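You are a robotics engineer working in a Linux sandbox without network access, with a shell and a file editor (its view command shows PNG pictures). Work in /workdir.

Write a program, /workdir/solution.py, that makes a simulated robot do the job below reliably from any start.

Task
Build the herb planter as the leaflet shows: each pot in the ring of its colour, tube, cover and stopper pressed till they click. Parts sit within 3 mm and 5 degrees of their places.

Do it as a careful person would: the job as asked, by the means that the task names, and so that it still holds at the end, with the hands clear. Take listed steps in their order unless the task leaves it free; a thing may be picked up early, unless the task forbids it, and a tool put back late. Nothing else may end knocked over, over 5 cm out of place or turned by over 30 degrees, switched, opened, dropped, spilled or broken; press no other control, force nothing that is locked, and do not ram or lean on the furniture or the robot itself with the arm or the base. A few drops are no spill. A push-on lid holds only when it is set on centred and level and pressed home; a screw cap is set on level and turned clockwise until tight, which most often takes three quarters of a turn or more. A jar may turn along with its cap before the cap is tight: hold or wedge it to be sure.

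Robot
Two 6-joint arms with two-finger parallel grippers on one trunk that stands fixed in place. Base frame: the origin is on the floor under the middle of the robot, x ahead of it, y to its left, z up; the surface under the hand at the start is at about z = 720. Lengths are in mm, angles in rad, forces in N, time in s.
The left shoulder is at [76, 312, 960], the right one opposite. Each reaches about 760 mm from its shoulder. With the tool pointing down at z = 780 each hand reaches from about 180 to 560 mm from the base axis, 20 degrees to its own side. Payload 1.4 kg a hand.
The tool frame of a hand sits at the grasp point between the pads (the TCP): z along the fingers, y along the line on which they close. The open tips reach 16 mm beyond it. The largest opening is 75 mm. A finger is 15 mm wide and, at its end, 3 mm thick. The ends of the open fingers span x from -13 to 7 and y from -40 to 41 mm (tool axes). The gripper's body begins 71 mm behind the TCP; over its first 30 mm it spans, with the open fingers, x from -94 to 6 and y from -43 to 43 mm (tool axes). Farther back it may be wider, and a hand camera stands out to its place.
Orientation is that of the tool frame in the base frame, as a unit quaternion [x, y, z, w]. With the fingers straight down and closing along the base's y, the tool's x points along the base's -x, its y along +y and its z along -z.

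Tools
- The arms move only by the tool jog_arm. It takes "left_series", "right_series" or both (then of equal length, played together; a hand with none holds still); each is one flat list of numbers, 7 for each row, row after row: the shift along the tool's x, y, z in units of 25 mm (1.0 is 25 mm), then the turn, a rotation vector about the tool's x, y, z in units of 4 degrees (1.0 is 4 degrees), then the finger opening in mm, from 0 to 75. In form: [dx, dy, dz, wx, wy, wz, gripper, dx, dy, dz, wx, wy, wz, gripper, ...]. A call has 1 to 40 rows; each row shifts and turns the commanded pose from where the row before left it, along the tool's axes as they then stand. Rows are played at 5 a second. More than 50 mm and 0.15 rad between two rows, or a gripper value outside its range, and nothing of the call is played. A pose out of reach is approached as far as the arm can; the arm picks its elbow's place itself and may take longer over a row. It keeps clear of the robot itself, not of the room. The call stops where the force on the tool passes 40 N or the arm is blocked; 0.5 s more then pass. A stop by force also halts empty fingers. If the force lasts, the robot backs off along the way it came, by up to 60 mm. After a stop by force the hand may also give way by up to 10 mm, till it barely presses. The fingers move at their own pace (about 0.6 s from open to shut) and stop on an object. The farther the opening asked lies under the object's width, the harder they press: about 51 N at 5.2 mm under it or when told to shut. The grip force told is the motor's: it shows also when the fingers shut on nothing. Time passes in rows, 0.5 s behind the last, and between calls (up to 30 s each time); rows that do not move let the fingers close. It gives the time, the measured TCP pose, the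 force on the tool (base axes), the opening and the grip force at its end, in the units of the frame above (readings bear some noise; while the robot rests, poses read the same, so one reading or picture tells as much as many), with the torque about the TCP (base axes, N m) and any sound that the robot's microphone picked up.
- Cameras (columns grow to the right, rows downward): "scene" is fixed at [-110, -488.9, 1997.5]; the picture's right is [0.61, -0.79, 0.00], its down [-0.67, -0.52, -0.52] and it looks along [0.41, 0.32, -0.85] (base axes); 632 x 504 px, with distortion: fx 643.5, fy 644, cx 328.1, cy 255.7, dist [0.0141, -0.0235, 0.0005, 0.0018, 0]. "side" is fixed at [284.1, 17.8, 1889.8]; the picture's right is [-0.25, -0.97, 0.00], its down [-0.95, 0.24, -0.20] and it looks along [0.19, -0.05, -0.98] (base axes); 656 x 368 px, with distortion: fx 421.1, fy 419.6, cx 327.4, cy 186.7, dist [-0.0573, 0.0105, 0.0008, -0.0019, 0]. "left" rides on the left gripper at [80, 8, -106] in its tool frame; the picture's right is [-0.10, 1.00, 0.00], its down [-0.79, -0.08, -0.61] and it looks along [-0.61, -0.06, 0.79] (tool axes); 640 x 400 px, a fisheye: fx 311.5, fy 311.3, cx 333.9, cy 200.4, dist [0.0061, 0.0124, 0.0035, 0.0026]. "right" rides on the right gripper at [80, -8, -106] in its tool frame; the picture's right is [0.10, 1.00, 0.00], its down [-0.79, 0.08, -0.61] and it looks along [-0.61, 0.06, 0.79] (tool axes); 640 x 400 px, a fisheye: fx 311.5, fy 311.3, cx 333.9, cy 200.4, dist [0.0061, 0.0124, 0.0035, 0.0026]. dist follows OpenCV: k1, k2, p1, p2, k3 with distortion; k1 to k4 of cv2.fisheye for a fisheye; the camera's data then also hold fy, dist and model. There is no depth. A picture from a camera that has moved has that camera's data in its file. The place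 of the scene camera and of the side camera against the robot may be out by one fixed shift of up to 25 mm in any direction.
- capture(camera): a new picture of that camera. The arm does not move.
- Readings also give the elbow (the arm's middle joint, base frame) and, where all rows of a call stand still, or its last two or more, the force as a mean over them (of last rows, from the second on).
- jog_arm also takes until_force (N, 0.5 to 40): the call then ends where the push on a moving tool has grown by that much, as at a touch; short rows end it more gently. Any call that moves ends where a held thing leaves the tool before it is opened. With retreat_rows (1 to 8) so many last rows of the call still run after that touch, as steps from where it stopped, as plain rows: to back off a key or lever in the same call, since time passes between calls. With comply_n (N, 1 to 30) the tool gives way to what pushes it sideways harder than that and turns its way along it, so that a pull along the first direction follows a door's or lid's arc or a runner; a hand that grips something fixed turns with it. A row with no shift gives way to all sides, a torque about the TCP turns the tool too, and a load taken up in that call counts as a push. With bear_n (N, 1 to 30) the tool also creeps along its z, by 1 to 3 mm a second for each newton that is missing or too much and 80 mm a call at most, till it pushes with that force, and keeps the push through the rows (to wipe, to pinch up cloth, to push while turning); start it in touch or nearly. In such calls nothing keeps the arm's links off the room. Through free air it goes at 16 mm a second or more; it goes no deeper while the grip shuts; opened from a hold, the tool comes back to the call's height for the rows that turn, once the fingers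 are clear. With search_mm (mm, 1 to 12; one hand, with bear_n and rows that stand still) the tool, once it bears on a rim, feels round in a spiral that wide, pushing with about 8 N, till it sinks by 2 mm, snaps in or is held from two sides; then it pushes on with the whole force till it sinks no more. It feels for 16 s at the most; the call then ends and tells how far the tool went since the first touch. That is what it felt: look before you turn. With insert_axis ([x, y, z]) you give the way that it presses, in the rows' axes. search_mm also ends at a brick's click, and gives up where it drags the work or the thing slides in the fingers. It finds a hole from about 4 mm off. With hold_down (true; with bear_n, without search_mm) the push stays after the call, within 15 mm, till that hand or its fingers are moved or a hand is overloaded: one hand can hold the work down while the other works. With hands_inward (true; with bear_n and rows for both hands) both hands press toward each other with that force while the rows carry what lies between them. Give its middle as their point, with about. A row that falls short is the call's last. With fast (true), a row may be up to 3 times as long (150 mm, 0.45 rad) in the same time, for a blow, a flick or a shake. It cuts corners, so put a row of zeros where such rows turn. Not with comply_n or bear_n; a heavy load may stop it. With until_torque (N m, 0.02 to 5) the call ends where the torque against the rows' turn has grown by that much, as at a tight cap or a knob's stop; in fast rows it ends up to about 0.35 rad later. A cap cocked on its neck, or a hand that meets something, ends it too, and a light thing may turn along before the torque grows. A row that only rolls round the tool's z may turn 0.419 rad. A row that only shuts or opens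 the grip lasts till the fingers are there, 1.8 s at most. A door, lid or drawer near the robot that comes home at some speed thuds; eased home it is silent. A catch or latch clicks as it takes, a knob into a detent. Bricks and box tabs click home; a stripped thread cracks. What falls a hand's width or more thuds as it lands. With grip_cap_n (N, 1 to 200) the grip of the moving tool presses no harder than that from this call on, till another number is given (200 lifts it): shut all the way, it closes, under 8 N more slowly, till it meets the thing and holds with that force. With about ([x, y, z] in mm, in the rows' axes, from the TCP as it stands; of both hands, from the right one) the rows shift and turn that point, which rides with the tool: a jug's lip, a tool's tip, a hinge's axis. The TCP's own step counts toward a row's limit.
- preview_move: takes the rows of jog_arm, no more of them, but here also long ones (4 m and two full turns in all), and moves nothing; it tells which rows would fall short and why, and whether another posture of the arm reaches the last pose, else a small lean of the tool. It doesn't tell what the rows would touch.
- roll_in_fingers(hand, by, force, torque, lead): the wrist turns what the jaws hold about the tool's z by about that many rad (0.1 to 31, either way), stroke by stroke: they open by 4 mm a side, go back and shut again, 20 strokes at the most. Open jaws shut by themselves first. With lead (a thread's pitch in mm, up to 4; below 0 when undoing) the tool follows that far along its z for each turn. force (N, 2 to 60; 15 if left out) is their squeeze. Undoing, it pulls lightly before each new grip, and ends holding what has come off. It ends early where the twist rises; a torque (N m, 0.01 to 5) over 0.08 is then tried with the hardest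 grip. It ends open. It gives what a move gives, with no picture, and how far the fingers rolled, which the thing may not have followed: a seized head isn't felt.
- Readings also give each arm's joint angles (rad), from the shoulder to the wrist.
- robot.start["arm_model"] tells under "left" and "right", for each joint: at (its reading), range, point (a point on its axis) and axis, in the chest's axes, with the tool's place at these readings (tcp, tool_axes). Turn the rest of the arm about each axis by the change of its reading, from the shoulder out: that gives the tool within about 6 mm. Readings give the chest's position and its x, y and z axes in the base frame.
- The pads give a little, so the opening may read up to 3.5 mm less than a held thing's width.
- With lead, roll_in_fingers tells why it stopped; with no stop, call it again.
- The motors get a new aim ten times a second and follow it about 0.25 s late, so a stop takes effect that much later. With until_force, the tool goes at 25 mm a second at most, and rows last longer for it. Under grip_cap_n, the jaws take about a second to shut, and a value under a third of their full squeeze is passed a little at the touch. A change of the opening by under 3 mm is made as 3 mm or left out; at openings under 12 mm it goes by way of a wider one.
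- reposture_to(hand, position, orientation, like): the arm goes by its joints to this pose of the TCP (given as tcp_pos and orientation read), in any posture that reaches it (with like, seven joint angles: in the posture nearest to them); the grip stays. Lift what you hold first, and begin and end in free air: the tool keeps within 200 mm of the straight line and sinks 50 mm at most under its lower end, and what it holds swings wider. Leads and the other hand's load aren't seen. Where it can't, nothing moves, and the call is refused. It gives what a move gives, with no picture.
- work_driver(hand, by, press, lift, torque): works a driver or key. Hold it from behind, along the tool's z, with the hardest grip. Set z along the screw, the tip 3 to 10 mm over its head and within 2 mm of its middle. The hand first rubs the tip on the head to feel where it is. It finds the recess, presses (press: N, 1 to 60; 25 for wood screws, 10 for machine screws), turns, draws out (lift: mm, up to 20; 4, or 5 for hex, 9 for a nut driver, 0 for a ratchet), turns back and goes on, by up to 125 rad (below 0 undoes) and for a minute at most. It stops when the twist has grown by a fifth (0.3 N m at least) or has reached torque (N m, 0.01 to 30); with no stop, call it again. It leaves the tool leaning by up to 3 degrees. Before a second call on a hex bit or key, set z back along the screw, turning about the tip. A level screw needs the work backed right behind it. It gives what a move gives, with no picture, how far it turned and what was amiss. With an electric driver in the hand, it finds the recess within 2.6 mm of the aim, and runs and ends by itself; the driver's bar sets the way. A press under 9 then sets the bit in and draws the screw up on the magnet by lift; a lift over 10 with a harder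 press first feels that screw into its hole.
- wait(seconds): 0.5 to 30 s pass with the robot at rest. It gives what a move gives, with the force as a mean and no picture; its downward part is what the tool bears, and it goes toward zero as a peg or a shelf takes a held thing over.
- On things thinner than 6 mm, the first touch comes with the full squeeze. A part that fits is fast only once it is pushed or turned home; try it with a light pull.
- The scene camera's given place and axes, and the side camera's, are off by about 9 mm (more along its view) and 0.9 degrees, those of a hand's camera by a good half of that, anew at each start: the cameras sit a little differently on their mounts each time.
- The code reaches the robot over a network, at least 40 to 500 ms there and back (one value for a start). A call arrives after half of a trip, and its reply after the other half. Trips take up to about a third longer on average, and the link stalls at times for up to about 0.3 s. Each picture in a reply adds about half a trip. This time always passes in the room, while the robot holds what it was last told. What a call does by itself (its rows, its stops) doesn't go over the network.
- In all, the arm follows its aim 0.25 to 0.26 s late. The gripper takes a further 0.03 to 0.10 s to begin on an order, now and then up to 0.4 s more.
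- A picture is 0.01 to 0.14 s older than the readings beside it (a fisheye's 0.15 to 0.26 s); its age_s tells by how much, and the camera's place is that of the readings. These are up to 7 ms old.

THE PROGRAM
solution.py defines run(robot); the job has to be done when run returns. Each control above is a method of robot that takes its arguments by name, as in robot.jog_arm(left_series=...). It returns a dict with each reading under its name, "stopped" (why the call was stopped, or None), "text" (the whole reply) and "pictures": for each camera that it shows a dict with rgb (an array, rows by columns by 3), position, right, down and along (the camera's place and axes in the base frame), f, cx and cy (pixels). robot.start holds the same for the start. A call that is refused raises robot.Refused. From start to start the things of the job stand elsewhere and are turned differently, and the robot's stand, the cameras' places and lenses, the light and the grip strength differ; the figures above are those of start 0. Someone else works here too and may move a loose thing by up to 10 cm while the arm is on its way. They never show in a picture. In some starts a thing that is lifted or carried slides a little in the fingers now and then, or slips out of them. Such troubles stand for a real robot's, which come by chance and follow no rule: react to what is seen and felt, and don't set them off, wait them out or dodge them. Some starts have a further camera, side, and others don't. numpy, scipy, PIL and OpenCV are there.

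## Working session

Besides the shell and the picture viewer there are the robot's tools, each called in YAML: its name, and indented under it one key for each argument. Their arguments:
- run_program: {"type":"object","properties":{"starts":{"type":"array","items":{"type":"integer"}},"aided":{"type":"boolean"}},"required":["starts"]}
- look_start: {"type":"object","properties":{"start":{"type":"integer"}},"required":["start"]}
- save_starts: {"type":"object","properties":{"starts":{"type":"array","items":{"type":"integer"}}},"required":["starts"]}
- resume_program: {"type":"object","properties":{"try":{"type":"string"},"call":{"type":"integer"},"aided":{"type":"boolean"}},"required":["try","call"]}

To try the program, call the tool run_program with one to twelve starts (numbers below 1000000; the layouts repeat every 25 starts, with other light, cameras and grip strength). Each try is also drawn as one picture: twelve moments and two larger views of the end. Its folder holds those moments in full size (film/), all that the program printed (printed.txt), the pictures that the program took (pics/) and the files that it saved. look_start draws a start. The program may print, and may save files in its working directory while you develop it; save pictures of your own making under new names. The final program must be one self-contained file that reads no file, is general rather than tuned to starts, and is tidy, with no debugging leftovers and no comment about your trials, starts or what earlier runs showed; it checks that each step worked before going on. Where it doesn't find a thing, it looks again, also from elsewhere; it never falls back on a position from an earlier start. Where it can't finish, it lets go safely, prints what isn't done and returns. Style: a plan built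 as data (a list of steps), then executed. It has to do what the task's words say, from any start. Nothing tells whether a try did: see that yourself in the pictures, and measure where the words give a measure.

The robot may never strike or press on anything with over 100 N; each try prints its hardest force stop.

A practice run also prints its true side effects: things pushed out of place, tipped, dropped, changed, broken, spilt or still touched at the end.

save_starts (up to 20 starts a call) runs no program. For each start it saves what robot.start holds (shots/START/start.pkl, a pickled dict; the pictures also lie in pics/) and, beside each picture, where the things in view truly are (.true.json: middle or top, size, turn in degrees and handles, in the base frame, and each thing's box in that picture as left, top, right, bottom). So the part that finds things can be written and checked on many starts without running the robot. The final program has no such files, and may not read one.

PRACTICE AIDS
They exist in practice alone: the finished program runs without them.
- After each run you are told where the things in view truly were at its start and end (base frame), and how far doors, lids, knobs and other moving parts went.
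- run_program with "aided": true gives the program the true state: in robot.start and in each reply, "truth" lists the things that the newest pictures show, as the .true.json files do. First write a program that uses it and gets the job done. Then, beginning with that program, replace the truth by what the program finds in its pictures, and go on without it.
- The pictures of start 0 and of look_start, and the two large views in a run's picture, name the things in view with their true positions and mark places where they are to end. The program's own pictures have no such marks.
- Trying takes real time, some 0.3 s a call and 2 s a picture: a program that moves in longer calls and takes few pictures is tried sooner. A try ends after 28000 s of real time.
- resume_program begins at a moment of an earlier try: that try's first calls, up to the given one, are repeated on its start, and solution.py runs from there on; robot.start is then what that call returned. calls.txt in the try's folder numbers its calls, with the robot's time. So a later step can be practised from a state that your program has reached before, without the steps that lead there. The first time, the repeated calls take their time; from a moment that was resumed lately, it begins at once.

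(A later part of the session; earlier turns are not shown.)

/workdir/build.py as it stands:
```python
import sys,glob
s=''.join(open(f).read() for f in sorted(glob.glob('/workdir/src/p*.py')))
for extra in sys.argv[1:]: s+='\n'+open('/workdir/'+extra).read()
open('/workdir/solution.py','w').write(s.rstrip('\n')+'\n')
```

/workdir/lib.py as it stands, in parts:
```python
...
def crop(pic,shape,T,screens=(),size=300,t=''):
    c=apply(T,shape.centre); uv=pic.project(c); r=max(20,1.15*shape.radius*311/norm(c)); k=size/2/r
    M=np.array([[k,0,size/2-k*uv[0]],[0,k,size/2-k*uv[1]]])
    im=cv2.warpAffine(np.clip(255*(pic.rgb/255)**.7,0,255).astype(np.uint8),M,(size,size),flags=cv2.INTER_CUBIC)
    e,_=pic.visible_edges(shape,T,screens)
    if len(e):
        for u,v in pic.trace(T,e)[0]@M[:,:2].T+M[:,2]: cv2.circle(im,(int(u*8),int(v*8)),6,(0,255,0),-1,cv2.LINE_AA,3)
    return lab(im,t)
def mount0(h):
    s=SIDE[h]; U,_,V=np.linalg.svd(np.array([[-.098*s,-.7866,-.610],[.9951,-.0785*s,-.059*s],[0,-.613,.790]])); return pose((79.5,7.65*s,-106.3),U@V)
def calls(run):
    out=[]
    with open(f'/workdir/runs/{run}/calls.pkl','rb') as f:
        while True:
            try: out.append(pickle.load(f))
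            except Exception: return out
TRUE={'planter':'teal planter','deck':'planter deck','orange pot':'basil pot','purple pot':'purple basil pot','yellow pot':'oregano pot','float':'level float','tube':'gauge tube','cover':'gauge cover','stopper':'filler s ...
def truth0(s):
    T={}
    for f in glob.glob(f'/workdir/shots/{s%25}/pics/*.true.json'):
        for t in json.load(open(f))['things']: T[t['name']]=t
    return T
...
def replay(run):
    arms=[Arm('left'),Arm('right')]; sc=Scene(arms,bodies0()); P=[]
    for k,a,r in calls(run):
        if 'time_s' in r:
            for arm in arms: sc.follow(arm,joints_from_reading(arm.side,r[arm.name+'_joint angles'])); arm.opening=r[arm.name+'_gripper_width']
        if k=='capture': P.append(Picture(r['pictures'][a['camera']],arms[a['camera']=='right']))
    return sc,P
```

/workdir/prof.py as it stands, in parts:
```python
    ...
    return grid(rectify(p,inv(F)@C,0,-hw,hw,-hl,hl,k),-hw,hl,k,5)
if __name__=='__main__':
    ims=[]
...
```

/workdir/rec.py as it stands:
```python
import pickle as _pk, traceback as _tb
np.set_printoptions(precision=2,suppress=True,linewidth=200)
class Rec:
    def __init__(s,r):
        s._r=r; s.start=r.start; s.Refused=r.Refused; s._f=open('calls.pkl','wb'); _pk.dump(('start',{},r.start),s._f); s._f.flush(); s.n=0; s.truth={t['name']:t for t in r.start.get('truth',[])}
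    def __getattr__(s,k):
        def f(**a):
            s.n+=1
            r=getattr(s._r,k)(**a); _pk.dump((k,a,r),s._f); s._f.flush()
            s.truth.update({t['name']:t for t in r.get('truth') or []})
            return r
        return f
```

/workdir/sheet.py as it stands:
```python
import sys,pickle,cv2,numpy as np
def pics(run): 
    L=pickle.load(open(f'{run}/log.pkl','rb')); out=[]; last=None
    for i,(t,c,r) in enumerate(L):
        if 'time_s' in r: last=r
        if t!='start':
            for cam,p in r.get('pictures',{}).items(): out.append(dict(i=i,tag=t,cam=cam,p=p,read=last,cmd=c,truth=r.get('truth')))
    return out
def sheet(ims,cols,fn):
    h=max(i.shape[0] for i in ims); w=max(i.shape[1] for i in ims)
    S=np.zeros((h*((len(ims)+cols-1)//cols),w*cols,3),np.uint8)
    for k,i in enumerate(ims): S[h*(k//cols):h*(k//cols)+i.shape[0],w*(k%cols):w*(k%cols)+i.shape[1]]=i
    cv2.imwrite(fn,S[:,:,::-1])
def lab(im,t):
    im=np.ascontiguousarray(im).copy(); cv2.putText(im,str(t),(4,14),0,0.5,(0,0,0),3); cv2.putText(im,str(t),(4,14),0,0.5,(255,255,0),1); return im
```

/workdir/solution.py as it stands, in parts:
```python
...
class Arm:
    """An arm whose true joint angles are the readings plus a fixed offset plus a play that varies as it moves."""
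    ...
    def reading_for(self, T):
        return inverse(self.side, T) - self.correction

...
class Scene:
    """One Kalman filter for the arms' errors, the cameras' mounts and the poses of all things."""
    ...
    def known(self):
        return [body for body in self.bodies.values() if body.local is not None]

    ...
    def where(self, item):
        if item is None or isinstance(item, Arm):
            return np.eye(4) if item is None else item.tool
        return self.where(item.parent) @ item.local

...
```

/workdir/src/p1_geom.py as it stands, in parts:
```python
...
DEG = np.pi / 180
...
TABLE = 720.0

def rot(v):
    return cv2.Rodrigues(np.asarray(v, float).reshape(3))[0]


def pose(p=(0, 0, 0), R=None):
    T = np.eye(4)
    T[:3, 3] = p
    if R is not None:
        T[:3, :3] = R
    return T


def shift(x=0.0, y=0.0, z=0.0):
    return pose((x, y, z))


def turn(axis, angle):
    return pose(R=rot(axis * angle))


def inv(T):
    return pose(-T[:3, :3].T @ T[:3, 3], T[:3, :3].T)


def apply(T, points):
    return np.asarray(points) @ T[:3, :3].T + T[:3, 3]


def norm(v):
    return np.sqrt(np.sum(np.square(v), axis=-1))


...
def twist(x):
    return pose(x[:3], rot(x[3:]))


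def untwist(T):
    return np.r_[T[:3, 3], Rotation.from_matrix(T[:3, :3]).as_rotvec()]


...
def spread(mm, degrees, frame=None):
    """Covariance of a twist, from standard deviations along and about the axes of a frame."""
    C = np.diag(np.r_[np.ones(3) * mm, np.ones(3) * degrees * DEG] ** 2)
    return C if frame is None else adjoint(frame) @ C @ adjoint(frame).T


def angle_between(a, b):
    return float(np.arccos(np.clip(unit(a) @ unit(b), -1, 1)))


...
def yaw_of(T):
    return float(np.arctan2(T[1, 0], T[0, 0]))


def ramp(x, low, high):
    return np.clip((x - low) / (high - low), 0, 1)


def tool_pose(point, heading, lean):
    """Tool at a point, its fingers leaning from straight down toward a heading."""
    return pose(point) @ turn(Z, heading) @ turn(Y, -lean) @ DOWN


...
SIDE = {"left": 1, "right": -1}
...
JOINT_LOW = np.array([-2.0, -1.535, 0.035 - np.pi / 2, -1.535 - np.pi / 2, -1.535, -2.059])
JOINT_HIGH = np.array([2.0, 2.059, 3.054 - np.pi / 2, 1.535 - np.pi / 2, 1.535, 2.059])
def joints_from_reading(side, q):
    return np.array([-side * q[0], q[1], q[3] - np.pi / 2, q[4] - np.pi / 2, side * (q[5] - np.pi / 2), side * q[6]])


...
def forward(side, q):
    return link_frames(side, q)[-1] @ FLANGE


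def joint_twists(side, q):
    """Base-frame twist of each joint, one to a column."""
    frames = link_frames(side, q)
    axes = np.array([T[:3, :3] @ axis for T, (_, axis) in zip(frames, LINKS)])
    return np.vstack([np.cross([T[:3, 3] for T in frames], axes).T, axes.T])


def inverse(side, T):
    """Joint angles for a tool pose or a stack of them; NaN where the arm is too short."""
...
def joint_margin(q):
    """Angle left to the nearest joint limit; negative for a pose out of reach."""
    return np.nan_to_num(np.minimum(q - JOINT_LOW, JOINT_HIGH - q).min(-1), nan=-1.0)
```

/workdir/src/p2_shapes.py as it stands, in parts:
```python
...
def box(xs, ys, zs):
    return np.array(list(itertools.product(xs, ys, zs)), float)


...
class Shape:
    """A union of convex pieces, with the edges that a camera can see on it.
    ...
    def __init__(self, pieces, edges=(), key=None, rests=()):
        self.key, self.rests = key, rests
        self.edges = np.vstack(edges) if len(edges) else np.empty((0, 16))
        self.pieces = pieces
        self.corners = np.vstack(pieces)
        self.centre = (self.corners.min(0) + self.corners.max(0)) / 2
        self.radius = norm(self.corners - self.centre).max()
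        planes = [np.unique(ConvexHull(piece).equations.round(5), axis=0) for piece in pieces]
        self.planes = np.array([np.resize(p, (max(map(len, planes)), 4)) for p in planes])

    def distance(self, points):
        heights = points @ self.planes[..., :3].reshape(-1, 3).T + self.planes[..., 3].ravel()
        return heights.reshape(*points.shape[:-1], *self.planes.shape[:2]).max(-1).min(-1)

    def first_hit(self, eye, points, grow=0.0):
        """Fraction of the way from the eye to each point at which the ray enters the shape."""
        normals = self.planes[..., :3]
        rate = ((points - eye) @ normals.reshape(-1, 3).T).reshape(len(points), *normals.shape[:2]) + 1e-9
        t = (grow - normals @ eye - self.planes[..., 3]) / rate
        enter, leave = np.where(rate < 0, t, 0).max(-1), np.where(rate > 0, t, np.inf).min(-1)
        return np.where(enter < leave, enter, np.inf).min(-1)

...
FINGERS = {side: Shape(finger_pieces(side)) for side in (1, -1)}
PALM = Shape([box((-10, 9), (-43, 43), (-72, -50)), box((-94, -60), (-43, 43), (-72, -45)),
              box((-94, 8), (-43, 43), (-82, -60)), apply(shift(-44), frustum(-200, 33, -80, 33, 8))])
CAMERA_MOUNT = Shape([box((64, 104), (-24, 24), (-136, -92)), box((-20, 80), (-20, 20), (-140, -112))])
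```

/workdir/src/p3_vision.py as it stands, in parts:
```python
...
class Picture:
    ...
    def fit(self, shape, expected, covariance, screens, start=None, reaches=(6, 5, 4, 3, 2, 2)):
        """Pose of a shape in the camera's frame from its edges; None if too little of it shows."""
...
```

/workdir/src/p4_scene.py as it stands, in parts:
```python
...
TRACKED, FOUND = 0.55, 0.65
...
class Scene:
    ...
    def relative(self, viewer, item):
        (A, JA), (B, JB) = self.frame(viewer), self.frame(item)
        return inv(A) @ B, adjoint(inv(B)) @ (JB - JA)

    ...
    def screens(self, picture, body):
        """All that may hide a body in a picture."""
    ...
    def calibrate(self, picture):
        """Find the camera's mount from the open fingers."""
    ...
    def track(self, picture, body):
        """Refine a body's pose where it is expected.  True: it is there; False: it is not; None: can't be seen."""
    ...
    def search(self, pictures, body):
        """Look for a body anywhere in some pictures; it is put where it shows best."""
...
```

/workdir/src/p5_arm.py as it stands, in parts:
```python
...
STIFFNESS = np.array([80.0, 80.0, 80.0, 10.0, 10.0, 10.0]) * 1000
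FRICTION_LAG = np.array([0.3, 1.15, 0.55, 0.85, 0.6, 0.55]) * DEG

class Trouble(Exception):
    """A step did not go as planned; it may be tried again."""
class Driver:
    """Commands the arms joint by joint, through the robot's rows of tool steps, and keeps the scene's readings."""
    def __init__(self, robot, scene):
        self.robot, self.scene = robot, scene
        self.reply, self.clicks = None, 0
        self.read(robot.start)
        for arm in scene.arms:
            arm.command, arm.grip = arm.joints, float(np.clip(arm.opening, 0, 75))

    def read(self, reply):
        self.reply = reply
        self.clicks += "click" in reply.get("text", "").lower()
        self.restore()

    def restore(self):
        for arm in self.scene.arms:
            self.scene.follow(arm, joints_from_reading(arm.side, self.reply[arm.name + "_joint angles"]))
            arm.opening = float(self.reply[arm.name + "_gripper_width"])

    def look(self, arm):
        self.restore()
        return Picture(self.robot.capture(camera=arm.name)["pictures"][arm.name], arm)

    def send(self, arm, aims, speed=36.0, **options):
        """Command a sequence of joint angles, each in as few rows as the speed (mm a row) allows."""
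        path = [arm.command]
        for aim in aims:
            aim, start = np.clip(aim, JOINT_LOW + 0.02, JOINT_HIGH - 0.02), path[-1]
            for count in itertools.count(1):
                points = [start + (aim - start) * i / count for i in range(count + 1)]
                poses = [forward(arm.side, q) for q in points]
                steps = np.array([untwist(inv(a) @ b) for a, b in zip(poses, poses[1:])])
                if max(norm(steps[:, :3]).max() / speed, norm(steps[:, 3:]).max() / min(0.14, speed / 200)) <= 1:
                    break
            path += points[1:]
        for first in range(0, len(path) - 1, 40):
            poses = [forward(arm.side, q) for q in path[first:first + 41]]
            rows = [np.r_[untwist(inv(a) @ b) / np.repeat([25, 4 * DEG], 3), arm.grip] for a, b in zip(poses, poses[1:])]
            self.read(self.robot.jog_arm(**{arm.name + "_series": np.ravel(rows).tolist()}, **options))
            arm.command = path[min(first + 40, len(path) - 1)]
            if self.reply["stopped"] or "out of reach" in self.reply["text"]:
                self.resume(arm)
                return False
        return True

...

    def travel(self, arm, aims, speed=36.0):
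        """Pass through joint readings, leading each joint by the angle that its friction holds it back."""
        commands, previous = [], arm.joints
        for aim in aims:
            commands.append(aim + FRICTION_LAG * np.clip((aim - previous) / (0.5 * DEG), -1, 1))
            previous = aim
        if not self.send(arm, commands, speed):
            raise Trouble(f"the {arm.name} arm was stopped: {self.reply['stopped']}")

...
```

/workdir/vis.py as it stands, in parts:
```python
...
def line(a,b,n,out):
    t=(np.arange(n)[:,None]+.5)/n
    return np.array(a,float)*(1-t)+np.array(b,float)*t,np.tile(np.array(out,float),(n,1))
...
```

View /workdir/v/a.jpg

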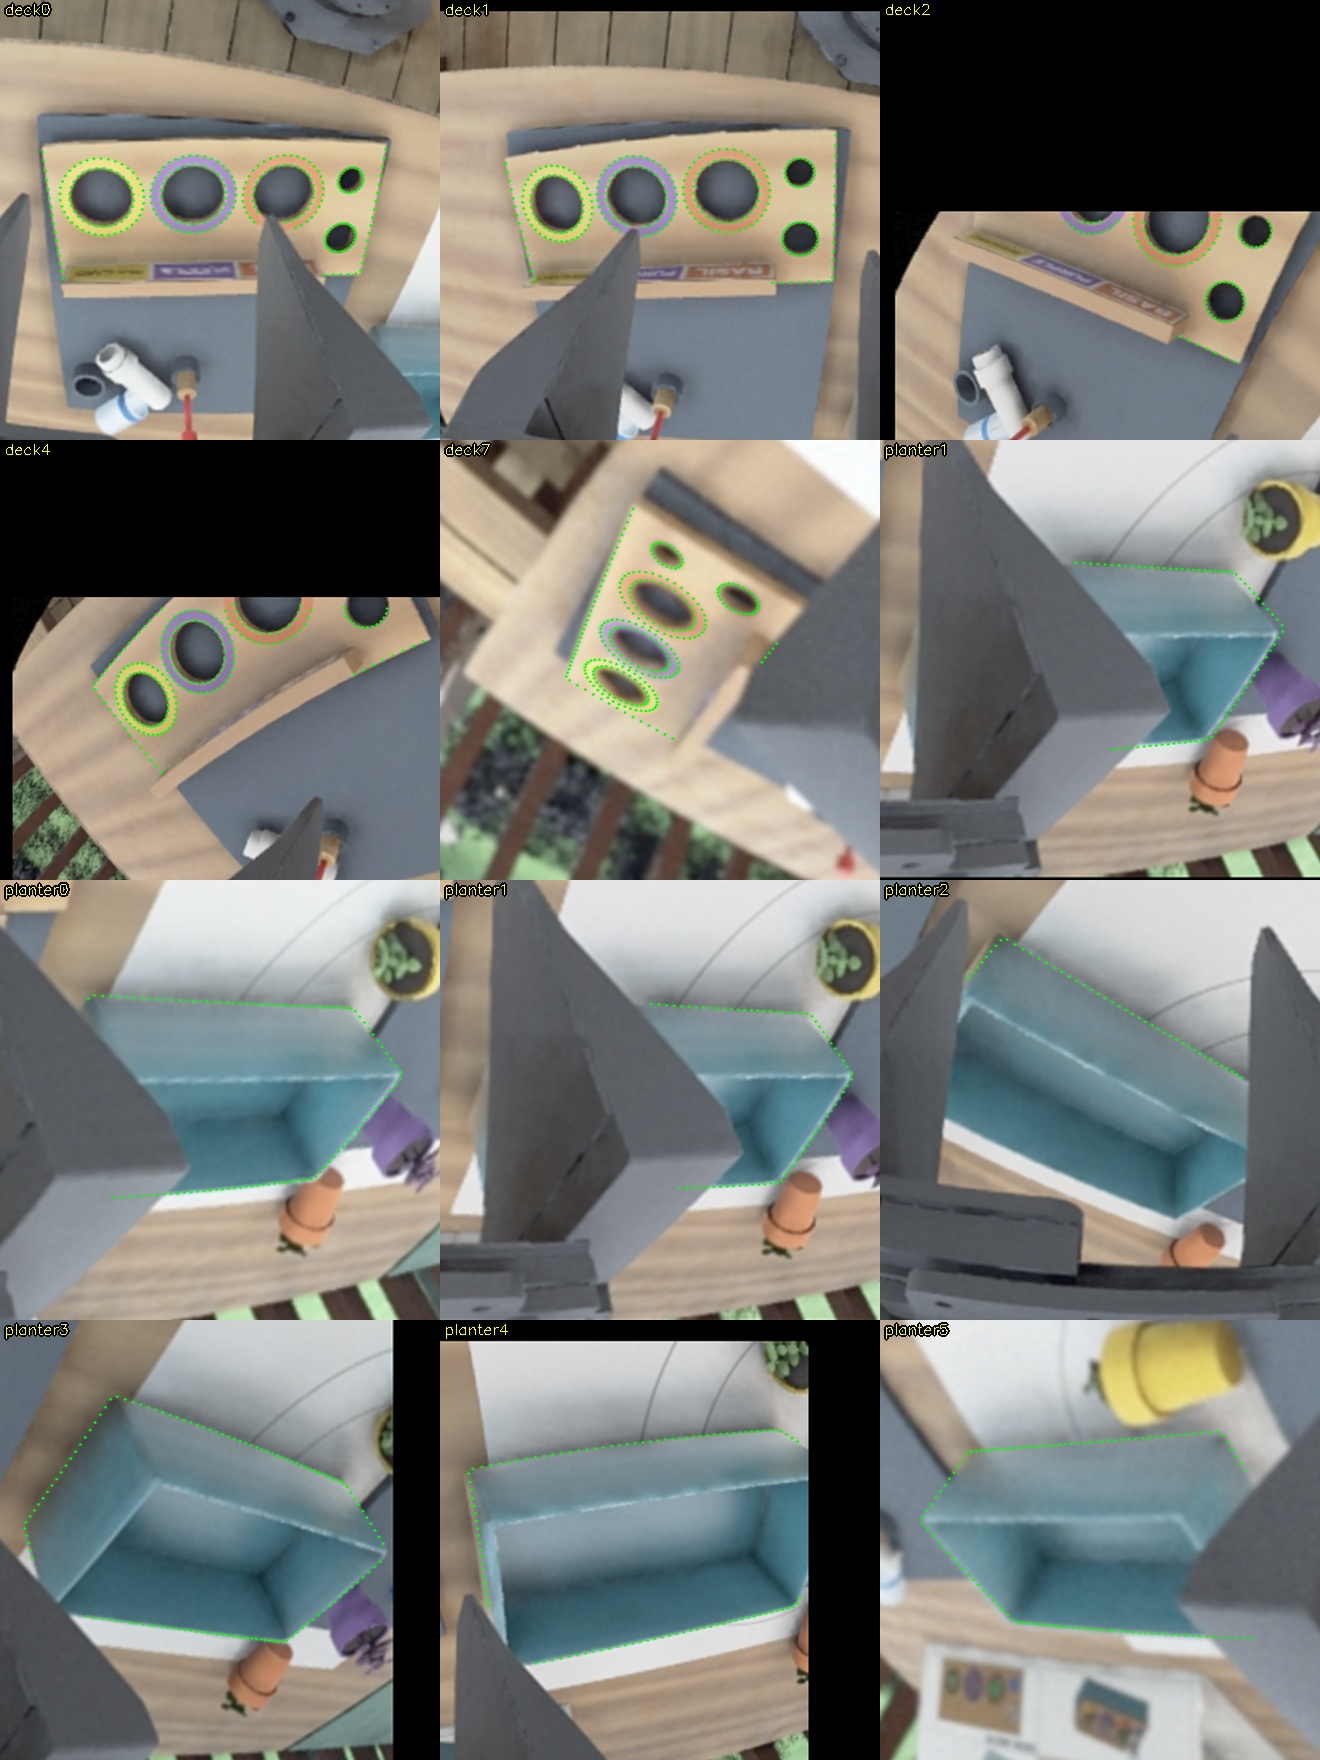

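```bash
cd /workdir && cat > d2.py <<'E'
from lib import *
for run in ('011_start11','011_start0'):
  C=calls(run); 
  for k,a,r in C:
    if 'time_s' in r: last=r
    if k=='capture' or k=='start':
        h=a.get('camera','right'); p=r['pictures'][h]; T=pose(p['position'],np.stack([p['right'],p['down'],p['along']],1))
        F=forward(SIDE[h],joints_from_reading(SIDE[h],last[h+'_joint angles']))
        M=inv(F)@T
        if k=='start': print([k for k in p if k!='rgb'])
        print(h,M[:3,3],np.degrees(untwist(inv(mount0(h))@M)[3:]),p.get('age_s'),r.get('taken'),last['time_s'])
print(C[-2][2]['text'])
E
python d2.py | cut -c1-200
```

```text
['position', 'right', 'down', 'along', 'f', 'cx', 'cy', 'fy', 'dist', 'model', 'age_s']
right [  78.81   -8.31 -106.35] [-0.   -0.09  0.12] 0.168 None 0.0
right [  78.52  -10.65 -105.94] [ 0.02  0.25 -0.39] 0.171  4.2
right [  79.44   -5.66 -107.04] [ 0.17 -0.27  0.56] 0.169  6.0
right [  78.06   -7.9  -106.07] [-0.28  0.23 -0.4 ] 0.168  7.7
right [  78.37   -8.94 -105.91] [-0.18  0.07  0.02] 0.163  9.9
right [  79.94   -4.33 -106.46] [ 0.1  -0.97  0.83] 0.162  11.7
left [  79.47    9.58 -106.31] [ 0.1  -0.27  0.45] 0.213  15.0
left [  79.68    6.41 -106.68] [ 0.24  0.31 -0.52] 0.211  16.9
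left [  79.35    7.35 -105.95] [-0.17 -0.3   0.43] 0.209  18.6
left [  79.73    9.03 -105.75] [-0.07 -0.01 -0.01] 0.205  20.7
left [  81.33    4.47 -106.51] [ 0.33  0.97 -0.79] 0.214  22.5
['position', 'right', 'down', 'along', 'f', 'cx', 'cy', 'fy', 'dist', 'model', 'age_s']
right [  80.42   -7.56 -106.1 ] [ 0.01 -0.05  0.05] 0.221 None 0.0
right [  79.67   -8.75 -105.7 ] [-0.07  0.19 -0.4 ] 0.238  5.1
right [  80.59   -5.53 -106.7 ] [ 0.18 -0.28  0.45] 0.226  6.8
right [  79.51   -6.96 -106.36] [-0.18  0.18 -0.48] 0.234  8.4
right [  80.58   -8.48 -106.35] [-0.1  -0.12  0.  ] 0.243  10.5
right [  82.14   -2.31 -106.51] [ 0.16 -1.99  1.43] 0.234  12.2
left [  78.59    9.75 -106.16] [ 0.02 -0.24  0.41] 0.21  15.7
left [  79.46    7.01 -106.66] [ 0.15  0.24 -0.36] 0.198  17.4
left [  78.61    7.51 -105.89] [-0.17 -0.25  0.29] 0.196  19.1
left [  79.64    8.81 -105.88] [ 0.09 -0.14 -0.05] 0.195  21.1
left [  80.47    5.01 -106.8 ] [ 0.19  0.78 -0.81] 0.202  22.8
taken
```

```bash
cd /workdir/src && python - <<'E'
s=open('p5_arm.py').read()
s=s.replace('FRICTION_LAG = np.array([0.3, 1.15, 0.55, 0.85, 0.6, 0.55]) * DEG','FRICTION_LAG = np.array([0.33, 1.25, 0.85, 0.8, 0.62, 0.6]) * DEG')
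s=s.replace('''        self.reply, self.clicks = None, 0
''','''        self.reply, self.clicks, self.resting = None, 0, True
        self.leads = {arm: np.array([FRICTION_LAG, -FRICTION_LAG]) for arm in scene.arms}
''')
s=s.replace('''    def look(self, arm):
        self.restore()
''','''    def rest(self):
        """Wait till the arms have come to a stand."""
        for _ in range(0 if self.resting else 3):
            before = np.array([arm.joints for arm in self.scene.arms])
            self.read(self.robot.wait(seconds=0.6))
            if np.abs(before - [arm.joints for arm in self.scene.arms]).max() < 0.3 * DEG:
                break
        self.resting = True

    def look(self, arm):
        self.restore()
        self.rest()
''')
s=s.replace('''        path = [arm.command]
''','''        path, self.resting = [arm.command], False
''')
a=s.index('    def travel(')
s=s[:a]+'''    def lead(self, arm, motion):
        """The angles by which commands must lie ahead of joints that move in the given directions."""
        forth, back = self.leads[arm]
        return (forth + back) / 2 + (forth - back) / 2 * np.clip(motion / (0.15 * DEG), -1, 1)

    def travel(self, arm, aims, speed=36.0, pause=0):
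        """Pass through joint readings, leading each joint by the angle that its friction holds it back."""
        commands = [aim + self.lead(arm, aim - last) for last, aim in zip([arm.joints, *aims], aims)]
        if not self.send(arm, commands + commands[-1:] * pause, speed):
            raise Trouble(f"the {arm.name} arm was stopped: {self.reply['stopped']}")

    def straight(self, arm, start, end, speed=12.0):
        """Move the tool along a line."""
        step = untwist(inv(start) @ end)
        count = int(max(norm(step[:3]) / speed, norm(step[3:]) * 200 / speed)) + 1
        aims = arm.reading_for(np.array([start @ twist(step * (i + 1) / count) for i in range(count)]))
        aims = aims[joint_margin(aims) > 0]
        if len(aims):
            self.travel(arm, list(aims), speed + 15, pause=1)

    def settle(self, arm, target, way, point=(0, 0, 0), tolerance=1.2, tries=4):
        """Bring a point of the tool to its place by short run-ups from one side, learning each joint's lead."""
        goal = arm.reading_for(target)
        run_up = goal - arm.reading_for(pose(-8 * way) @ target)
        if np.isnan(run_up).any():
            raise Trouble(f"the {arm.name} arm cannot reach")
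        sign = np.where(run_up >= 0, 1, -1)
        run_up = sign * np.clip(np.abs(run_up), 0.7 * DEG, 3 * DEG)
        moving = np.ones(6, bool)
        for _ in range(tries):
            back, lead = goal - run_up + self.lead(arm, -sign), self.lead(arm, sign)
            aims = [back, back, goal - run_up / 2 + lead, goal + lead, goal + lead]
            self.send(arm, [np.where(moving, aim, arm.command) for aim in aims])
            self.rest()
            error = goal - arm.joints
            self.leads[arm][(sign < 0) * 1, np.arange(6)] += 0.7 * np.clip(error, -1.5 * DEG, 1.5 * DEG) * moving
            miss = apply(target, point) - apply(arm.tool, point)
            trace("settle", arm.name, np.degrees(error), miss)
            if norm(miss - 0.5 * way * (miss @ way)) < tolerance and np.abs(error).max() < 0.7 * DEG:
                break
            moving = np.abs(error) > np.array([0.08, 0.13, 0.15, 0.15, 0.15, 0.3]) * DEG
        return miss

    def load(self, arm, point, force):
        """The joint deflections that make the arm push with a force at a point (both in the base frame)."""
        return joint_twists(arm.side, arm.joints).T @ np.r_[force, np.cross(point, force)] / STIFFNESS

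    def set_grip(self, arm, opening, force=200.0):
        arm.grip = float(np.clip(opening, 0, 75))
        self.send(arm, [arm.command] * (7 if force < 200 else 4), grip_cap_n=force)


'''
open('p5_arm.py','w').write(s)
s=open('p1_geom.py').read()
s=s.replace('''def rot(v):''','''def trace(*words):
    pass


def rot(v):''',1)
open('p1_geom.py','w').write(s)
s=open('p2_shapes.py').read()
s=s.replace('''        self.planes = np.array([np.resize(p, (max(map(len, planes)), 4)) for p in planes])
''','''        self.planes = np.array([np.resize(p, (max(map(len, planes)), 4)) for p in planes])

    def surface(self, step):
        """Points on the surface, about a step apart."""
        points = [self.corners]
        for piece in self.pieces:
            for a, b, c in piece[ConvexHull(piece).simplices]:
                n = int(max(norm(b - a), norm(c - a), norm(c - b)) / step * 1.5) + 1
                points.append([a + (b - a) * i / n + (c - a) * j / n for i in range(n + 1) for j in range(n + 1 - i)])
        points = np.vstack(points)
        return points[np.unique(np.round(points / step), axis=0, return_index=True)[1]]
''')
open('p2_shapes.py','w').write(s)
E
cat > p6_plan.py <<'E'
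# ------------------------------------------------------------------------------------- choosing grasps and paths

PAD = np.array([-1.5, 0.0, 10.5])
SPINS = np.array([turn(Z, a) for a in np.arange(0, 360, 15) * DEG])
FINGER_POINTS = {side: shape.surface(7) for side, shape in FINGERS.items()}
HAND_POINTS = np.vstack([PALM.surface(19), CAMERA_MOUNT.surface(19)])
PLATFORM = Shape([box((-200, 140), (-420, 420), (860, 960))])
RAISE = np.array([0, -1, 0, 1, 0, 0])

# tool: its pose in the part's frame; width: of the part there; cost: how much less it is liked than the best.
Grasp = namedtuple("Grasp", "tool width cost")


def grasp_at(point, heading, lean, width, cost=0.0):
    return Grasp(tool_pose(point, heading * DEG, lean * DEG) @ pose(-PAD), width, cost)


def end_grasps(height, width):
    """From above a round part, as it goes into its seat."""
    return [grasp_at((0, 0, height), 0, lean, width, abs(lean - 3) / 50) for lean in (-10, 0, 8, 16, 24, 32, 40, 48)]


def side_grasps(*places):
    """Across a round part at each (height, width), as it is taken while it lies."""
    return [grasp_at((0, 0, height), 0, 90 * end + lean, width, abs(lean - 10) / 100 + 0.1 * i)
            for i, (height, width) in enumerate(places) for end in (1, -1) for lean in (-12, 0, 12, 24, 36, 48)]


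def wall_grasps(places, width):
    """Astride a wall at each (point, direction of the wall in degrees, cost)."""
    return [grasp_at(point, heading + flip, lean, width, cost + abs(lean) / 120)
            for point, heading, cost in places for flip in (0, 180) for lean in (-12, 0, 12, 24, 36)]


def spread_for(grasp):
    """The opening with which the fingers come and go."""
    return min(75.0, grasp.width + 18)


class Planner:
    """Rates tool poses by the room round the gripper and in the joints, and finds clear paths."""

    def __init__(self, scene):
        self.scene = scene

    def carried(self, arm):
        return [body for body in self.scene.known() if body.parent is arm]

    def obstacles(self, arm=None, without=()):
        things = [(PLATFORM, np.eye(4))]
        things += [(body.shape, self.scene.where(body)) for body in self.scene.known()
                   if body not in without and (arm is None or body.parent is not arm)]
        for other in self.scene.arms:
            if arm is not None and other is not arm and other not in without:
                things += self.gripper(other.tool, other.opening)
        return things

    @staticmethod
    def gripper(tool, opening):
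        return [(PALM, tool), (CAMERA_MOUNT, tool)] + [(shape, tool @ shift(y=side * opening / 2))
                                                       for side, shape in FINGERS.items()]

    @staticmethod
    def gaps(poses, points, obstacles, floor=True, far=40.0):
        """For each pose, how far the points that ride on it are from the obstacles and the table."""
        world = np.einsum("nij,kj->nki", poses[:, :3, :3], points) + poses[:, None, :3, 3]
        gap = np.minimum(far, world[..., 2] - TABLE * floor)
        for shape, T in obstacles:
            local = apply(inv(T), world)
            near = np.all((local > shape.corners.min(0) - far) & (local < shape.corners.max(0) + far), -1)
            if near.any():
                gap[near] = np.minimum(gap[near], shape.distance(local[near]))
        return gap.min(1)

    def room(self, tools, opening, obstacles, far=20.0):
        """Room round the gripper; the coarsely known body of the hand needs more than the fingers."""
        fingers = np.vstack([points + Y * side * opening / 2 for side, points in FINGER_POINTS.items()])
        return np.minimum(self.gaps(tools, fingers, obstacles, far=far),
                          self.gaps(tools, HAND_POINTS, obstacles, far=far + 6) - 6)

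    def rate(self, arm, tools, opening, obstacles, ways, needed=1.0):
        """From 0 to 2 for tool poses that can be taken and left by the ways (poses to apply); -inf for the others."""
        stages = [tools] + [way(tools) for way in ways]
        margin = np.min([joint_margin(arm.reading_for(stage)) for stage in stages], 0)
        good = np.flatnonzero(margin > 0.07)
        rating = np.full(len(tools), -np.inf)
        if len(good):
            room = np.min([self.room(stage[good], opening, obstacles, 8.0) for stage in
                           [tools] + [(tools + stage) / 2 for stage in stages[1:]] + stages[1:]], 0)
            shoulder = inverse(arm.side, tools[good])[:, 2]
            stretched = ramp(-shoulder, 0.5, 1.3)
            rating[good] = np.where(room > needed, ramp(room, 0, 8) + ramp(margin[good], 0, 0.45) - 0.5 * stretched, -np.inf)
        return rating

    def path(self, arm, goal):
        """Joint readings that lead to a goal, over the things on the table where need be."""
        obstacles = self.obstacles(arm)
        load = [apply(body.local, body.points) for body in self.carried(arm)]

        def gaps(stations):
            qs = np.vstack([np.linspace(a, b, int(np.abs(b - a).max() / 0.06) + 2) for a, b in zip(stations, stations[1:])])
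            tools = np.array([forward(arm.side, q + arm.correction) for q in qs])
            gap = np.min([self.room(tools, max(arm.opening, arm.grip), obstacles, 28.0)]
                         + [self.gaps(tools, points, obstacles, far=28.0) for points in load], 0)
            run = np.r_[0, np.cumsum(norm(np.diff(tools[:, :3, 3], axis=0)))]
            wanted = np.minimum(25, np.minimum(gap[0] + 0.25 * run, gap[-1] + 0.25 * (run[-1] - run)) - 2)
            return (gap - wanted).min()

        def raised(q, angle):
            return np.clip(q + RAISE * angle, JOINT_LOW + 0.1, JOINT_HIGH - 0.1)

        best = (-np.inf, None)
        for up, down in sorted(itertools.product((0, 0.12, 0.25, 0.42), repeat=2), key=sum):
            stations = [raised(arm.joints, up)] * (up > 0) + [raised(goal, down)] * (down > 0) + [goal]
            shortfall = gaps([arm.joints] + stations)
            if shortfall >= 0:
                return stations
            best = max(best, (shortfall, stations), key=lambda option: option[0])
        return best[1]

    def viewpoint(self, arm, point, distance, used=(), target=None):
        """Joint readings from which the hand camera has a point in the clear part of its picture; None if none."""
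        sight, mount = np.array([-0.37, 0, 0.93]), arm.camera.local[:3, 3]
        options = list(itertools.product(np.arange(-180, 180, 15), (-15, 0, 12, 25, 40), distance + np.array([0, 45, 90])))
        tools = np.array([tool_pose(point, heading * DEG, lean * DEG) @ pose(-sight * d - mount) for heading, lean, d in options])
        readings = arm.reading_for(tools)
        good = np.flatnonzero(joint_margin(readings) > 0.15)
        if not len(good):
            return None
        _, lean, d = np.array(options)[good].T
        cost = (d - distance) / 90 + np.abs(lean) / 40 + 0.3 * np.abs(readings[good] - arm.joints).max(1)
        for earlier in used:
            cost += 2 * ramp(-norm(tools[good, :3, 0] - earlier[:3, 0]), -1.1, 0)
        eyes = tools[good, :3, :3] @ mount + tools[good, :3, 3]
        for body in self.scene.known():
            if body is not target and body.parent is not arm and "board" not in body.name:
                back = inv(self.scene.where(body))
                cost += 1.5 * (body.shape.first_hit(apply(back, point + 8 * Z), apply(back, eyes)) < 1)
        order = good[np.argsort(cost)[:60]]
        clear = order[(self.room(tools[order], 75, self.obstacles(arm), 30.0) > 25) & (tools[order, 2, 3] > TABLE + 95)]
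        return readings[clear[0]] if len(clear) else None


E
cd /workdir && cat >> rec.py <<'E'
_tf=None
def trace(*w):
    global _tf
    if _tf is None: _tf=open('trace.txt','w',buffering=1)
    print('[%d]'%(Rec.me.n if hasattr(Rec,'me') else 0),*w,file=_tf)
_i=Rec.__init__
def _init(s,r): _i(s,r); Rec.me=s
Rec.__init__=_init
E
cat > t_survey.py <<'E'
def run(robot):
    robot=Rec(robot); arms=[Arm('left'),Arm('right')]; scene=Scene(arms,[]); d=Driver(robot,scene); pl=Planner(scene)
    tr=robot.truth
    for arm in arms[::-1]:
        d.travel(arm,[arm.reading_for(tool_pose((270,330*arm.side,960),0,0))])
    for arm in arms[::-1]:
        s=arm.side
        for p,hd,ln in (((300,300*s,930),0,-10),((420,220*s,900),-80*s,0),((420,380*s,900),80*s,0),((450,300*s,890),0,10),((330,130*s,920),-35*s,0)):
            d.travel(arm,[arm.reading_for(tool_pose(p,hd*DEG,ln*DEG))]); d.look(arm)
        for n in (('gauge tube','gauge cover','level float') if s<0 else ('filler stopper','basil pot','purple basil pot','oregano pot')):
            used=[]
            for k in range(2):
                q=pl.viewpoint(arm,np.array(tr[n]['centre'])*[1,1,0]+[0,0,770],215,used)
                if q is not None: d.travel(arm,[q]); d.look(arm); used.append(arm.tool)
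        d.travel(arm,[arm.reading_for(tool_pose((270,330*arm.side,960),0,0))])
E
python build.py rec.py t_survey.py && python -c "
import solution as s; print(len(s.HAND_POINTS),len(s.FINGER_POINTS[1]))"; rm -rf runs/011*
```

```text
226 217
```

run_program:
  starts: [2,11,14,22]
  aided: true

```text
start 2: the program ran to its end; ended at 128 s after 100 calls; force stops 0; side effects: none; picture: runs/012_start2/film.png
truly, at the start (base frame, mm): teal planter middle [544.0, -7.0, 755.0], turned -90.0 degrees; planter deck middle [372.0, -290.0, 751.0], turned -90.0 degrees; basil pot middle [536.0, 255.0, 778.0], turned 154.0 degrees; purple basil pot middle [307.0, 180.0, 777.0], turned -100.0 degrees; oregano pot middle [353.0, 371.0, 776.0], turned -174.0 degrees; level float middle [532.0, -299.0, 779.0], turned -90.0 degrees; gauge tube middle [530.0, -368.0, 745.0], turned 119.0 degrees; gauge cover middle [480.0, -250.0, 747.0], turned -107.0 degrees; filler stopper middle [619.0, 156.0, 733.0], turned -28.0 degrees; herb pot board middle [439.0, 286.0, 725.0], turned -91.0 degrees; planter parts board middle [452.0, -290.0, 734.0], turned -90.0 degrees
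truly, at the end (base frame, mm): teal planter middle [544.0, -7.0, 755.0], turned -90.0 degrees; planter deck middle [372.0, -290.0, 751.0], turned -90.0 degrees; basil pot middle [536.0, 255.0, 778.0], turned 154.0 degrees; purple basil pot middle [307.0, 180.0, 777.0], turned -100.0 degrees; oregano pot middle [353.0, 371.0, 776.0], turned -174.0 degrees; level float middle [532.0, -299.0, 779.0], turned -90.0 degrees; gauge tube middle [530.0, -368.0, 745.0], turned 119.0 degrees; gauge cover middle [480.0, -250.0, 747.0], turned -107.0 degrees; filler stopper middle [619.0, 156.0, 733.0], turned -28.0 degrees; herb pot board middle [439.0, 286.0, 725.0], turned -91.0 degrees; planter parts board middle [452.0, -290.0, 734.0], turned -90.0 degrees; red towel middle [499.0, 552.0, 742.0], its own corners [[456.0, 447.0, 746.0], [588.0, 487.0, 723.0], [509.0, 514.0, 780.0], [400.0, 659.0, 723.0]], 19% lying open

start 11: the program ran to its end; ended at 129 s after 100 calls; force stops 0; side effects: none; picture: runs/012_start11/film.png
truly, at the start (base frame, mm): teal planter middle [515.0, -12.0, 755.0], turned -89.0 degrees; planter deck middle [351.0, -325.0, 751.0], turned -80.0 degrees; basil pot middle [687.0, 237.0, 747.0], turned 80.0 degrees; purple basil pot middle [547.0, 213.0, 777.0], turned 85.0 degrees; oregano pot middle [391.0, 108.0, 746.0], turned -166.0 degrees; level float middle [524.0, -320.0, 779.0], turned -85.0 degrees; gauge tube middle [535.0, -368.0, 745.0], turned -46.0 degrees; gauge cover middle [590.0, -379.0, 747.0], turned 144.0 degrees; filler stopper middle [531.0, 329.0, 741.0], turned -93.0 degrees; herb pot board middle [455.0, 290.0, 725.0], turned -90.0 degrees; planter parts board middle [444.0, -318.0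, 734.0], turned -85.0 degrees; red towel middle [499.0, 552.0, 742.0], its own corners [[456.0, 447.0, 746.0], [588.0, 487.0, 723.0], [509.0, 514.0, 780.0], [400.0, 659.0, 723.0]], 19% lying open
truly, at the end (base frame, mm): teal planter middle [599.0, -18.0, 755.0], turned -89.0 degrees; planter deck middle [351.0, -325.0, 751.0], turned -80.0 degrees; basil pot middle [687.0, 237.0, 747.0], turned 80.0 degrees; purple basil pot middle [547.0, 213.0, 777.0], turned 85.0 degrees; oregano pot middle [391.0, 108.0, 746.0], turned -166.0 degrees; level float middle [524.0, -320.0, 779.0], turned -85.0 degrees; gauge tube middle [535.0, -368.0, 745.0], turned -46.0 degrees; gauge cover middle [590.0, -379.0, 747.0], turned 144.0 degrees; filler stopper middle [531.0, 329.0, 741.0], turned -93.0 degrees; planter parts board middle [444.0, -318.0, 734.0], turned -85.0 degrees; herb pot board middle [455.0, 290.0, 725.0], turned -90.0 degrees; red towel middle [499.0, 552.0, 742.0], its own corners [[456.0, 447.0, 746.0], [588.0, 487.0, 723.0], [509.0, 514.0, 780.0], [400.0, 659.0, 723.0]], 19% lying open

start 14: the program ran to its end; ended at 128 s after 101 calls; force stops 0; side effects: none; picture: runs/012_start14/film.png
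truly, at the start (base frame, mm): teal planter middle [515.0, -50.0, 755.0], turned -90.0 degrees; planter deck middle [263.0, -396.0, 750.0], turned 94.0 degrees; basil pot middle [470.0, 201.0, 778.0], turned 169.0 degrees; purple basil pot middle [331.0, 312.0, 777.0], turned 61.0 degrees; oregano pot middle [623.0, 328.0, 746.0], turned -98.0 degrees; level float middle [469.0, -343.0, 779.0], turned -86.0 degrees; gauge tube middle [508.0, -292.0, 745.0], turned 164.0 degrees; gauge cover middle [283.0, -231.0, 747.0], turned -38.0 degrees; filler stopper middle [344.0, 166.0, 741.0], turned 141.0 degrees; herb pot board middle [405.0, 240.0, 725.0], turned -90.0 degrees; planter parts board middle [388.0, -339.0, 734.0], turned -86.0 degrees; red towel middle [449.0, 502.0, 742.0], its own corners [[406.0, 397.0, 746.0], [538.0, 437.0, 723.0], [459.0, 464.0, 780.0], [350.0, 610.0, 723.0]], 19% lying open
truly, at the end (base frame, mm): teal planter middle [515.0, -50.0, 755.0], turned -90.0 degrees; planter deck middle [263.0, -396.0, 750.0], turned 94.0 degrees; basil pot middle [470.0, 201.0, 778.0], turned 169.0 degrees; purple basil pot middle [331.0, 312.0, 777.0], turned 61.0 degrees; oregano pot middle [623.0, 328.0, 746.0], turned -98.0 degrees; level float middle [469.0, -343.0, 779.0], turned -86.0 degrees; gauge tube middle [508.0, -292.0, 745.0], turned 164.0 degrees; gauge cover middle [283.0, -231.0, 747.0], turned -38.0 degrees; filler stopper middle [344.0, 166.0, 741.0], turned 141.0 degrees; planter parts board middle [388.0, -339.0, 734.0], turned -86.0 degrees; herb pot board middle [405.0, 240.0, 725.0], turned -90.0 degrees; red towel middle [449.0, 502.0, 742.0], its own corners [[406.0, 397.0, 746.0], [538.0, 437.0, 723.0], [459.0, 464.0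, 780.0], [350.0, 610.0, 723.0]], 19% lying open

start 22: the program ran to its end; ended at 172 s after 101 calls; force stops 0; side effects: none; picture: runs/012_start22/film.png
truly, at the start (base frame, mm): teal planter middle [562.0, -2.0, 755.0], turned -89.0 degrees; planter deck middle [380.0, -307.0, 751.0], turned -89.0 degrees; basil pot middle [507.0, 253.0, 778.0], turned -180.0 degrees; purple basil pot middle [430.0, 175.0, 777.0], turned -171.0 degrees; oregano pot middle [384.0, 280.0, 776.0], turned 88.0 degrees; level float middle [540.0, -315.0, 779.0], turned -89.0 degrees; gauge tube middle [570.0, -178.0, 745.0], turned 112.0 degrees; gauge cover middle [476.0, -184.0, 747.0], turned -4.0 degrees; filler stopper middle [571.0, 300.0, 741.0], turned -180.0 degrees; planter parts board middle [460.0, -306.0, 734.0], turned -89.0 degrees; herb pot board middle [455.0, 290.0, 725.0], turned -90.0 degrees; red towel middle [499.0, 552.0, 742.0], its own corners [[456.0, 447.0, 746.0], [587.0, 487.0, 723.0], [509.0, 514.0, 780.0], [400.0, 660.0, 723.0]], 19% lying open
truly, at the end (base frame, mm): teal planter middle [562.0, -2.0, 755.0], turned -89.0 degrees; planter deck middle [380.0, -307.0, 751.0], turned -89.0 degrees; basil pot middle [507.0, 253.0, 778.0], turned -180.0 degrees; purple basil pot middle [430.0, 175.0, 777.0], turned -171.0 degrees; oregano pot middle [384.0, 280.0, 776.0], turned 88.0 degrees; level float middle [540.0, -315.0, 779.0], turned -89.0 degrees; gauge tube middle [570.0, -178.0, 745.0], turned 112.0 degrees; gauge cover middle [476.0, -184.0, 747.0], turned -4.0 degrees; filler stopper middle [571.0, 300.0, 741.0], turned -180.0 degrees; herb pot board middle [455.0, 290.0, 725.0], turned -90.0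 degrees; planter parts board middle [460.0, -306.0, 734.0], turned -89.0 degrees; red towel middle [499.0, 552.0, 742.0], its own corners [[456.0, 447.0, 746.0], [587.0, 487.0, 723.0], [509.0, 514.0, 780.0], [400.0, 660.0, 723.0]], 19% lying open
```

```bash
cd /workdir && cat > det.py <<'E'
from lib import *
import sys,time
def one(run,show=False):
    sc,P=replay(run); tr=truth0(int(run.split('start')[1])); t0=time.time(); out=run
    ab=Scene.absorb; log=[]
    def absorb(pic,item,shape,fit):
        ex,H=sc.relative(pic.arm.camera,item); g=fit.information@untwist(inv(ex)@fit.pose)+fit.gradient
        so=np.linalg.inv(np.eye(6)+fit.information@spread(.15,.1,pose(shape.centre))); I,g=so@fit.information,so@g; S=H@sc.P@H.T; pull=np.linalg.solve(np.eye(6)+I@S,g)
        ab(sc,pic,item,shape,fit); log.append((item.name,P.index(pic),fit,pull@S@pull,sc.screens(pic,item)))
    sc.absorb=absorb
    S={h:[p for p in P if p.arm.name==h] for h in SIDE}
    out+=' cal '+''.join(str(int(sc.calibrate(p))) for p in S['left'][:3]+S['right'][:3]); ims=[]
    for b in sc.bodies.values():
        t1=time.time()
        Q=S['left' if (b.name in('pot board','stopper') or 'pot' in b.name) else 'right']
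        ok=sc.search(Q[:5],b) or sc.search(Q[5:],b)
        b.res=''.join({True:'+',False:'x',None:'.'}[sc.track(p,b)] for p in P) if ok else 'NOT FOUND'; b.t=time.time()-t1
    for b in sc.bodies.values():
        if b.local is None: out+=f'\n  {b.name} NOT FOUND'; continue
        e=apply(b.local,b.shape.centre)-tr[TRUE[b.name]]['centre'] if TRUE[b.name] in tr else np.zeros(3)
        L=[l for l in log if l[0]==b.name]
        if show or 'x' in b.res or norm(e)>8: out+='\n  %-11s %s err %s tilt %.0f yaw %.0f %.0fs q%.2f chi %s'%(b.name,b.res,e.round(1),np.degrees(angle_between(b.local[:3,2],Z)),np.degrees(yaw_of(b.local)),b.t,np.mean([l[2].quality for l in L]),' '.join('%.0f'%l[3] for l in L))
    print(out,'\n  total %.0fs'%(time.time()-t0),flush=True)
    if show:
        for n in show:
            L=sorted([l for l in log if l[0]==n][1:],key=lambda l:norm(l[2].pose[:3,3])/l[2].seen**.5)[:3]
            ims+=[crop(P[l[1]],sc[n].shape,l[2].pose,l[4],330,'%s %d q%.2f'%(n,l[1],l[2].quality)) for l in L]
        sheet(ims,6 if len(ims)>12 else 3,'v/a.jpg')
    return sc,P,log
if __name__=='__main__':
    one(sys.argv[1],sys.argv[2:])
E
export OMP_NUM_THREADS=1; python det.py 012_start22 tube cover float stopper "orange pot" "yellow pot"
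```

```text
012_start22 cal 111111
  pot board   +...++..++.+++++++++++++ err [ 9.1 -2.8 -1.2] tilt 0 yaw -90 3s q0.87 chi 2 2 3 1 1 0 1 3 4 1 1 2 1 0 1 1 2 1 1
  parts board ++++++x+++++...++..++..+ err [ 8.  -7.  -9.9] tilt 0 yaw -89 3s q0.71 chi 2 3 87 23 9 5 2 3 1 1 20 69 0 8 0 1 1
  planter     ++.+++x++.+++.+.+..+++.+ err [13.2 -6.9 -4.6] tilt 1 yaw -89 3s q0.80 chi 8 12 7 3 9 3 15 11 2 15 34 6 3 2 2 15 1
  deck        +++.+.++.+.....+....+... err [ 4.9 -5.9  3.8] tilt 0 yaw -90 2s q0.92 chi 2 0 5 9 2 5 3 1 4 4
  orange pot  ............+.++xx++++++ err [ 7.1 -3.8  3.4] tilt 10 yaw -1 1s q0.73 chi 12 31 6 19 39 70 50 20 60 35
  purple pot  ........+...+.+++.++++++ err [ 8.7 -1.8  5.2] tilt 1 yaw 0 2s q0.93 chi 4 2 3 1 2 1 4 1 1 0 1 2
  yellow pot  ...........++..+.++.++++ err [ 8.3 -2.7  5.8] tilt 1 yaw 0 1s q0.87 chi 2 1 3 127 31 2 0 26 59 1
  float       .+++++..+++............. err [ 6.3 -9.3  3.4] tilt 3 yaw -0 1s q0.88 chi 3 10 8 15 30 39 10 157 18
  cover       .+.++++++++............. err [ 7.2 -6.   1.8] tilt 90 yaw -81 2s q0.93 chi 10 1 2 1 3 1 1 3 1 5
  tube        .+.++++++++............. err [ 7.4 -6.8  1.5] tilt 88 yaw 23 22s q0.88 chi 0 1 0 1 1 1 1 3 2 3
  stopper     ............+++.++++.... err [ 9.2 -2.8  7.2] tilt 178 yaw 178 2s q0.89 chi 11 1 3 6 4 81 2 1 
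  total 41s
```

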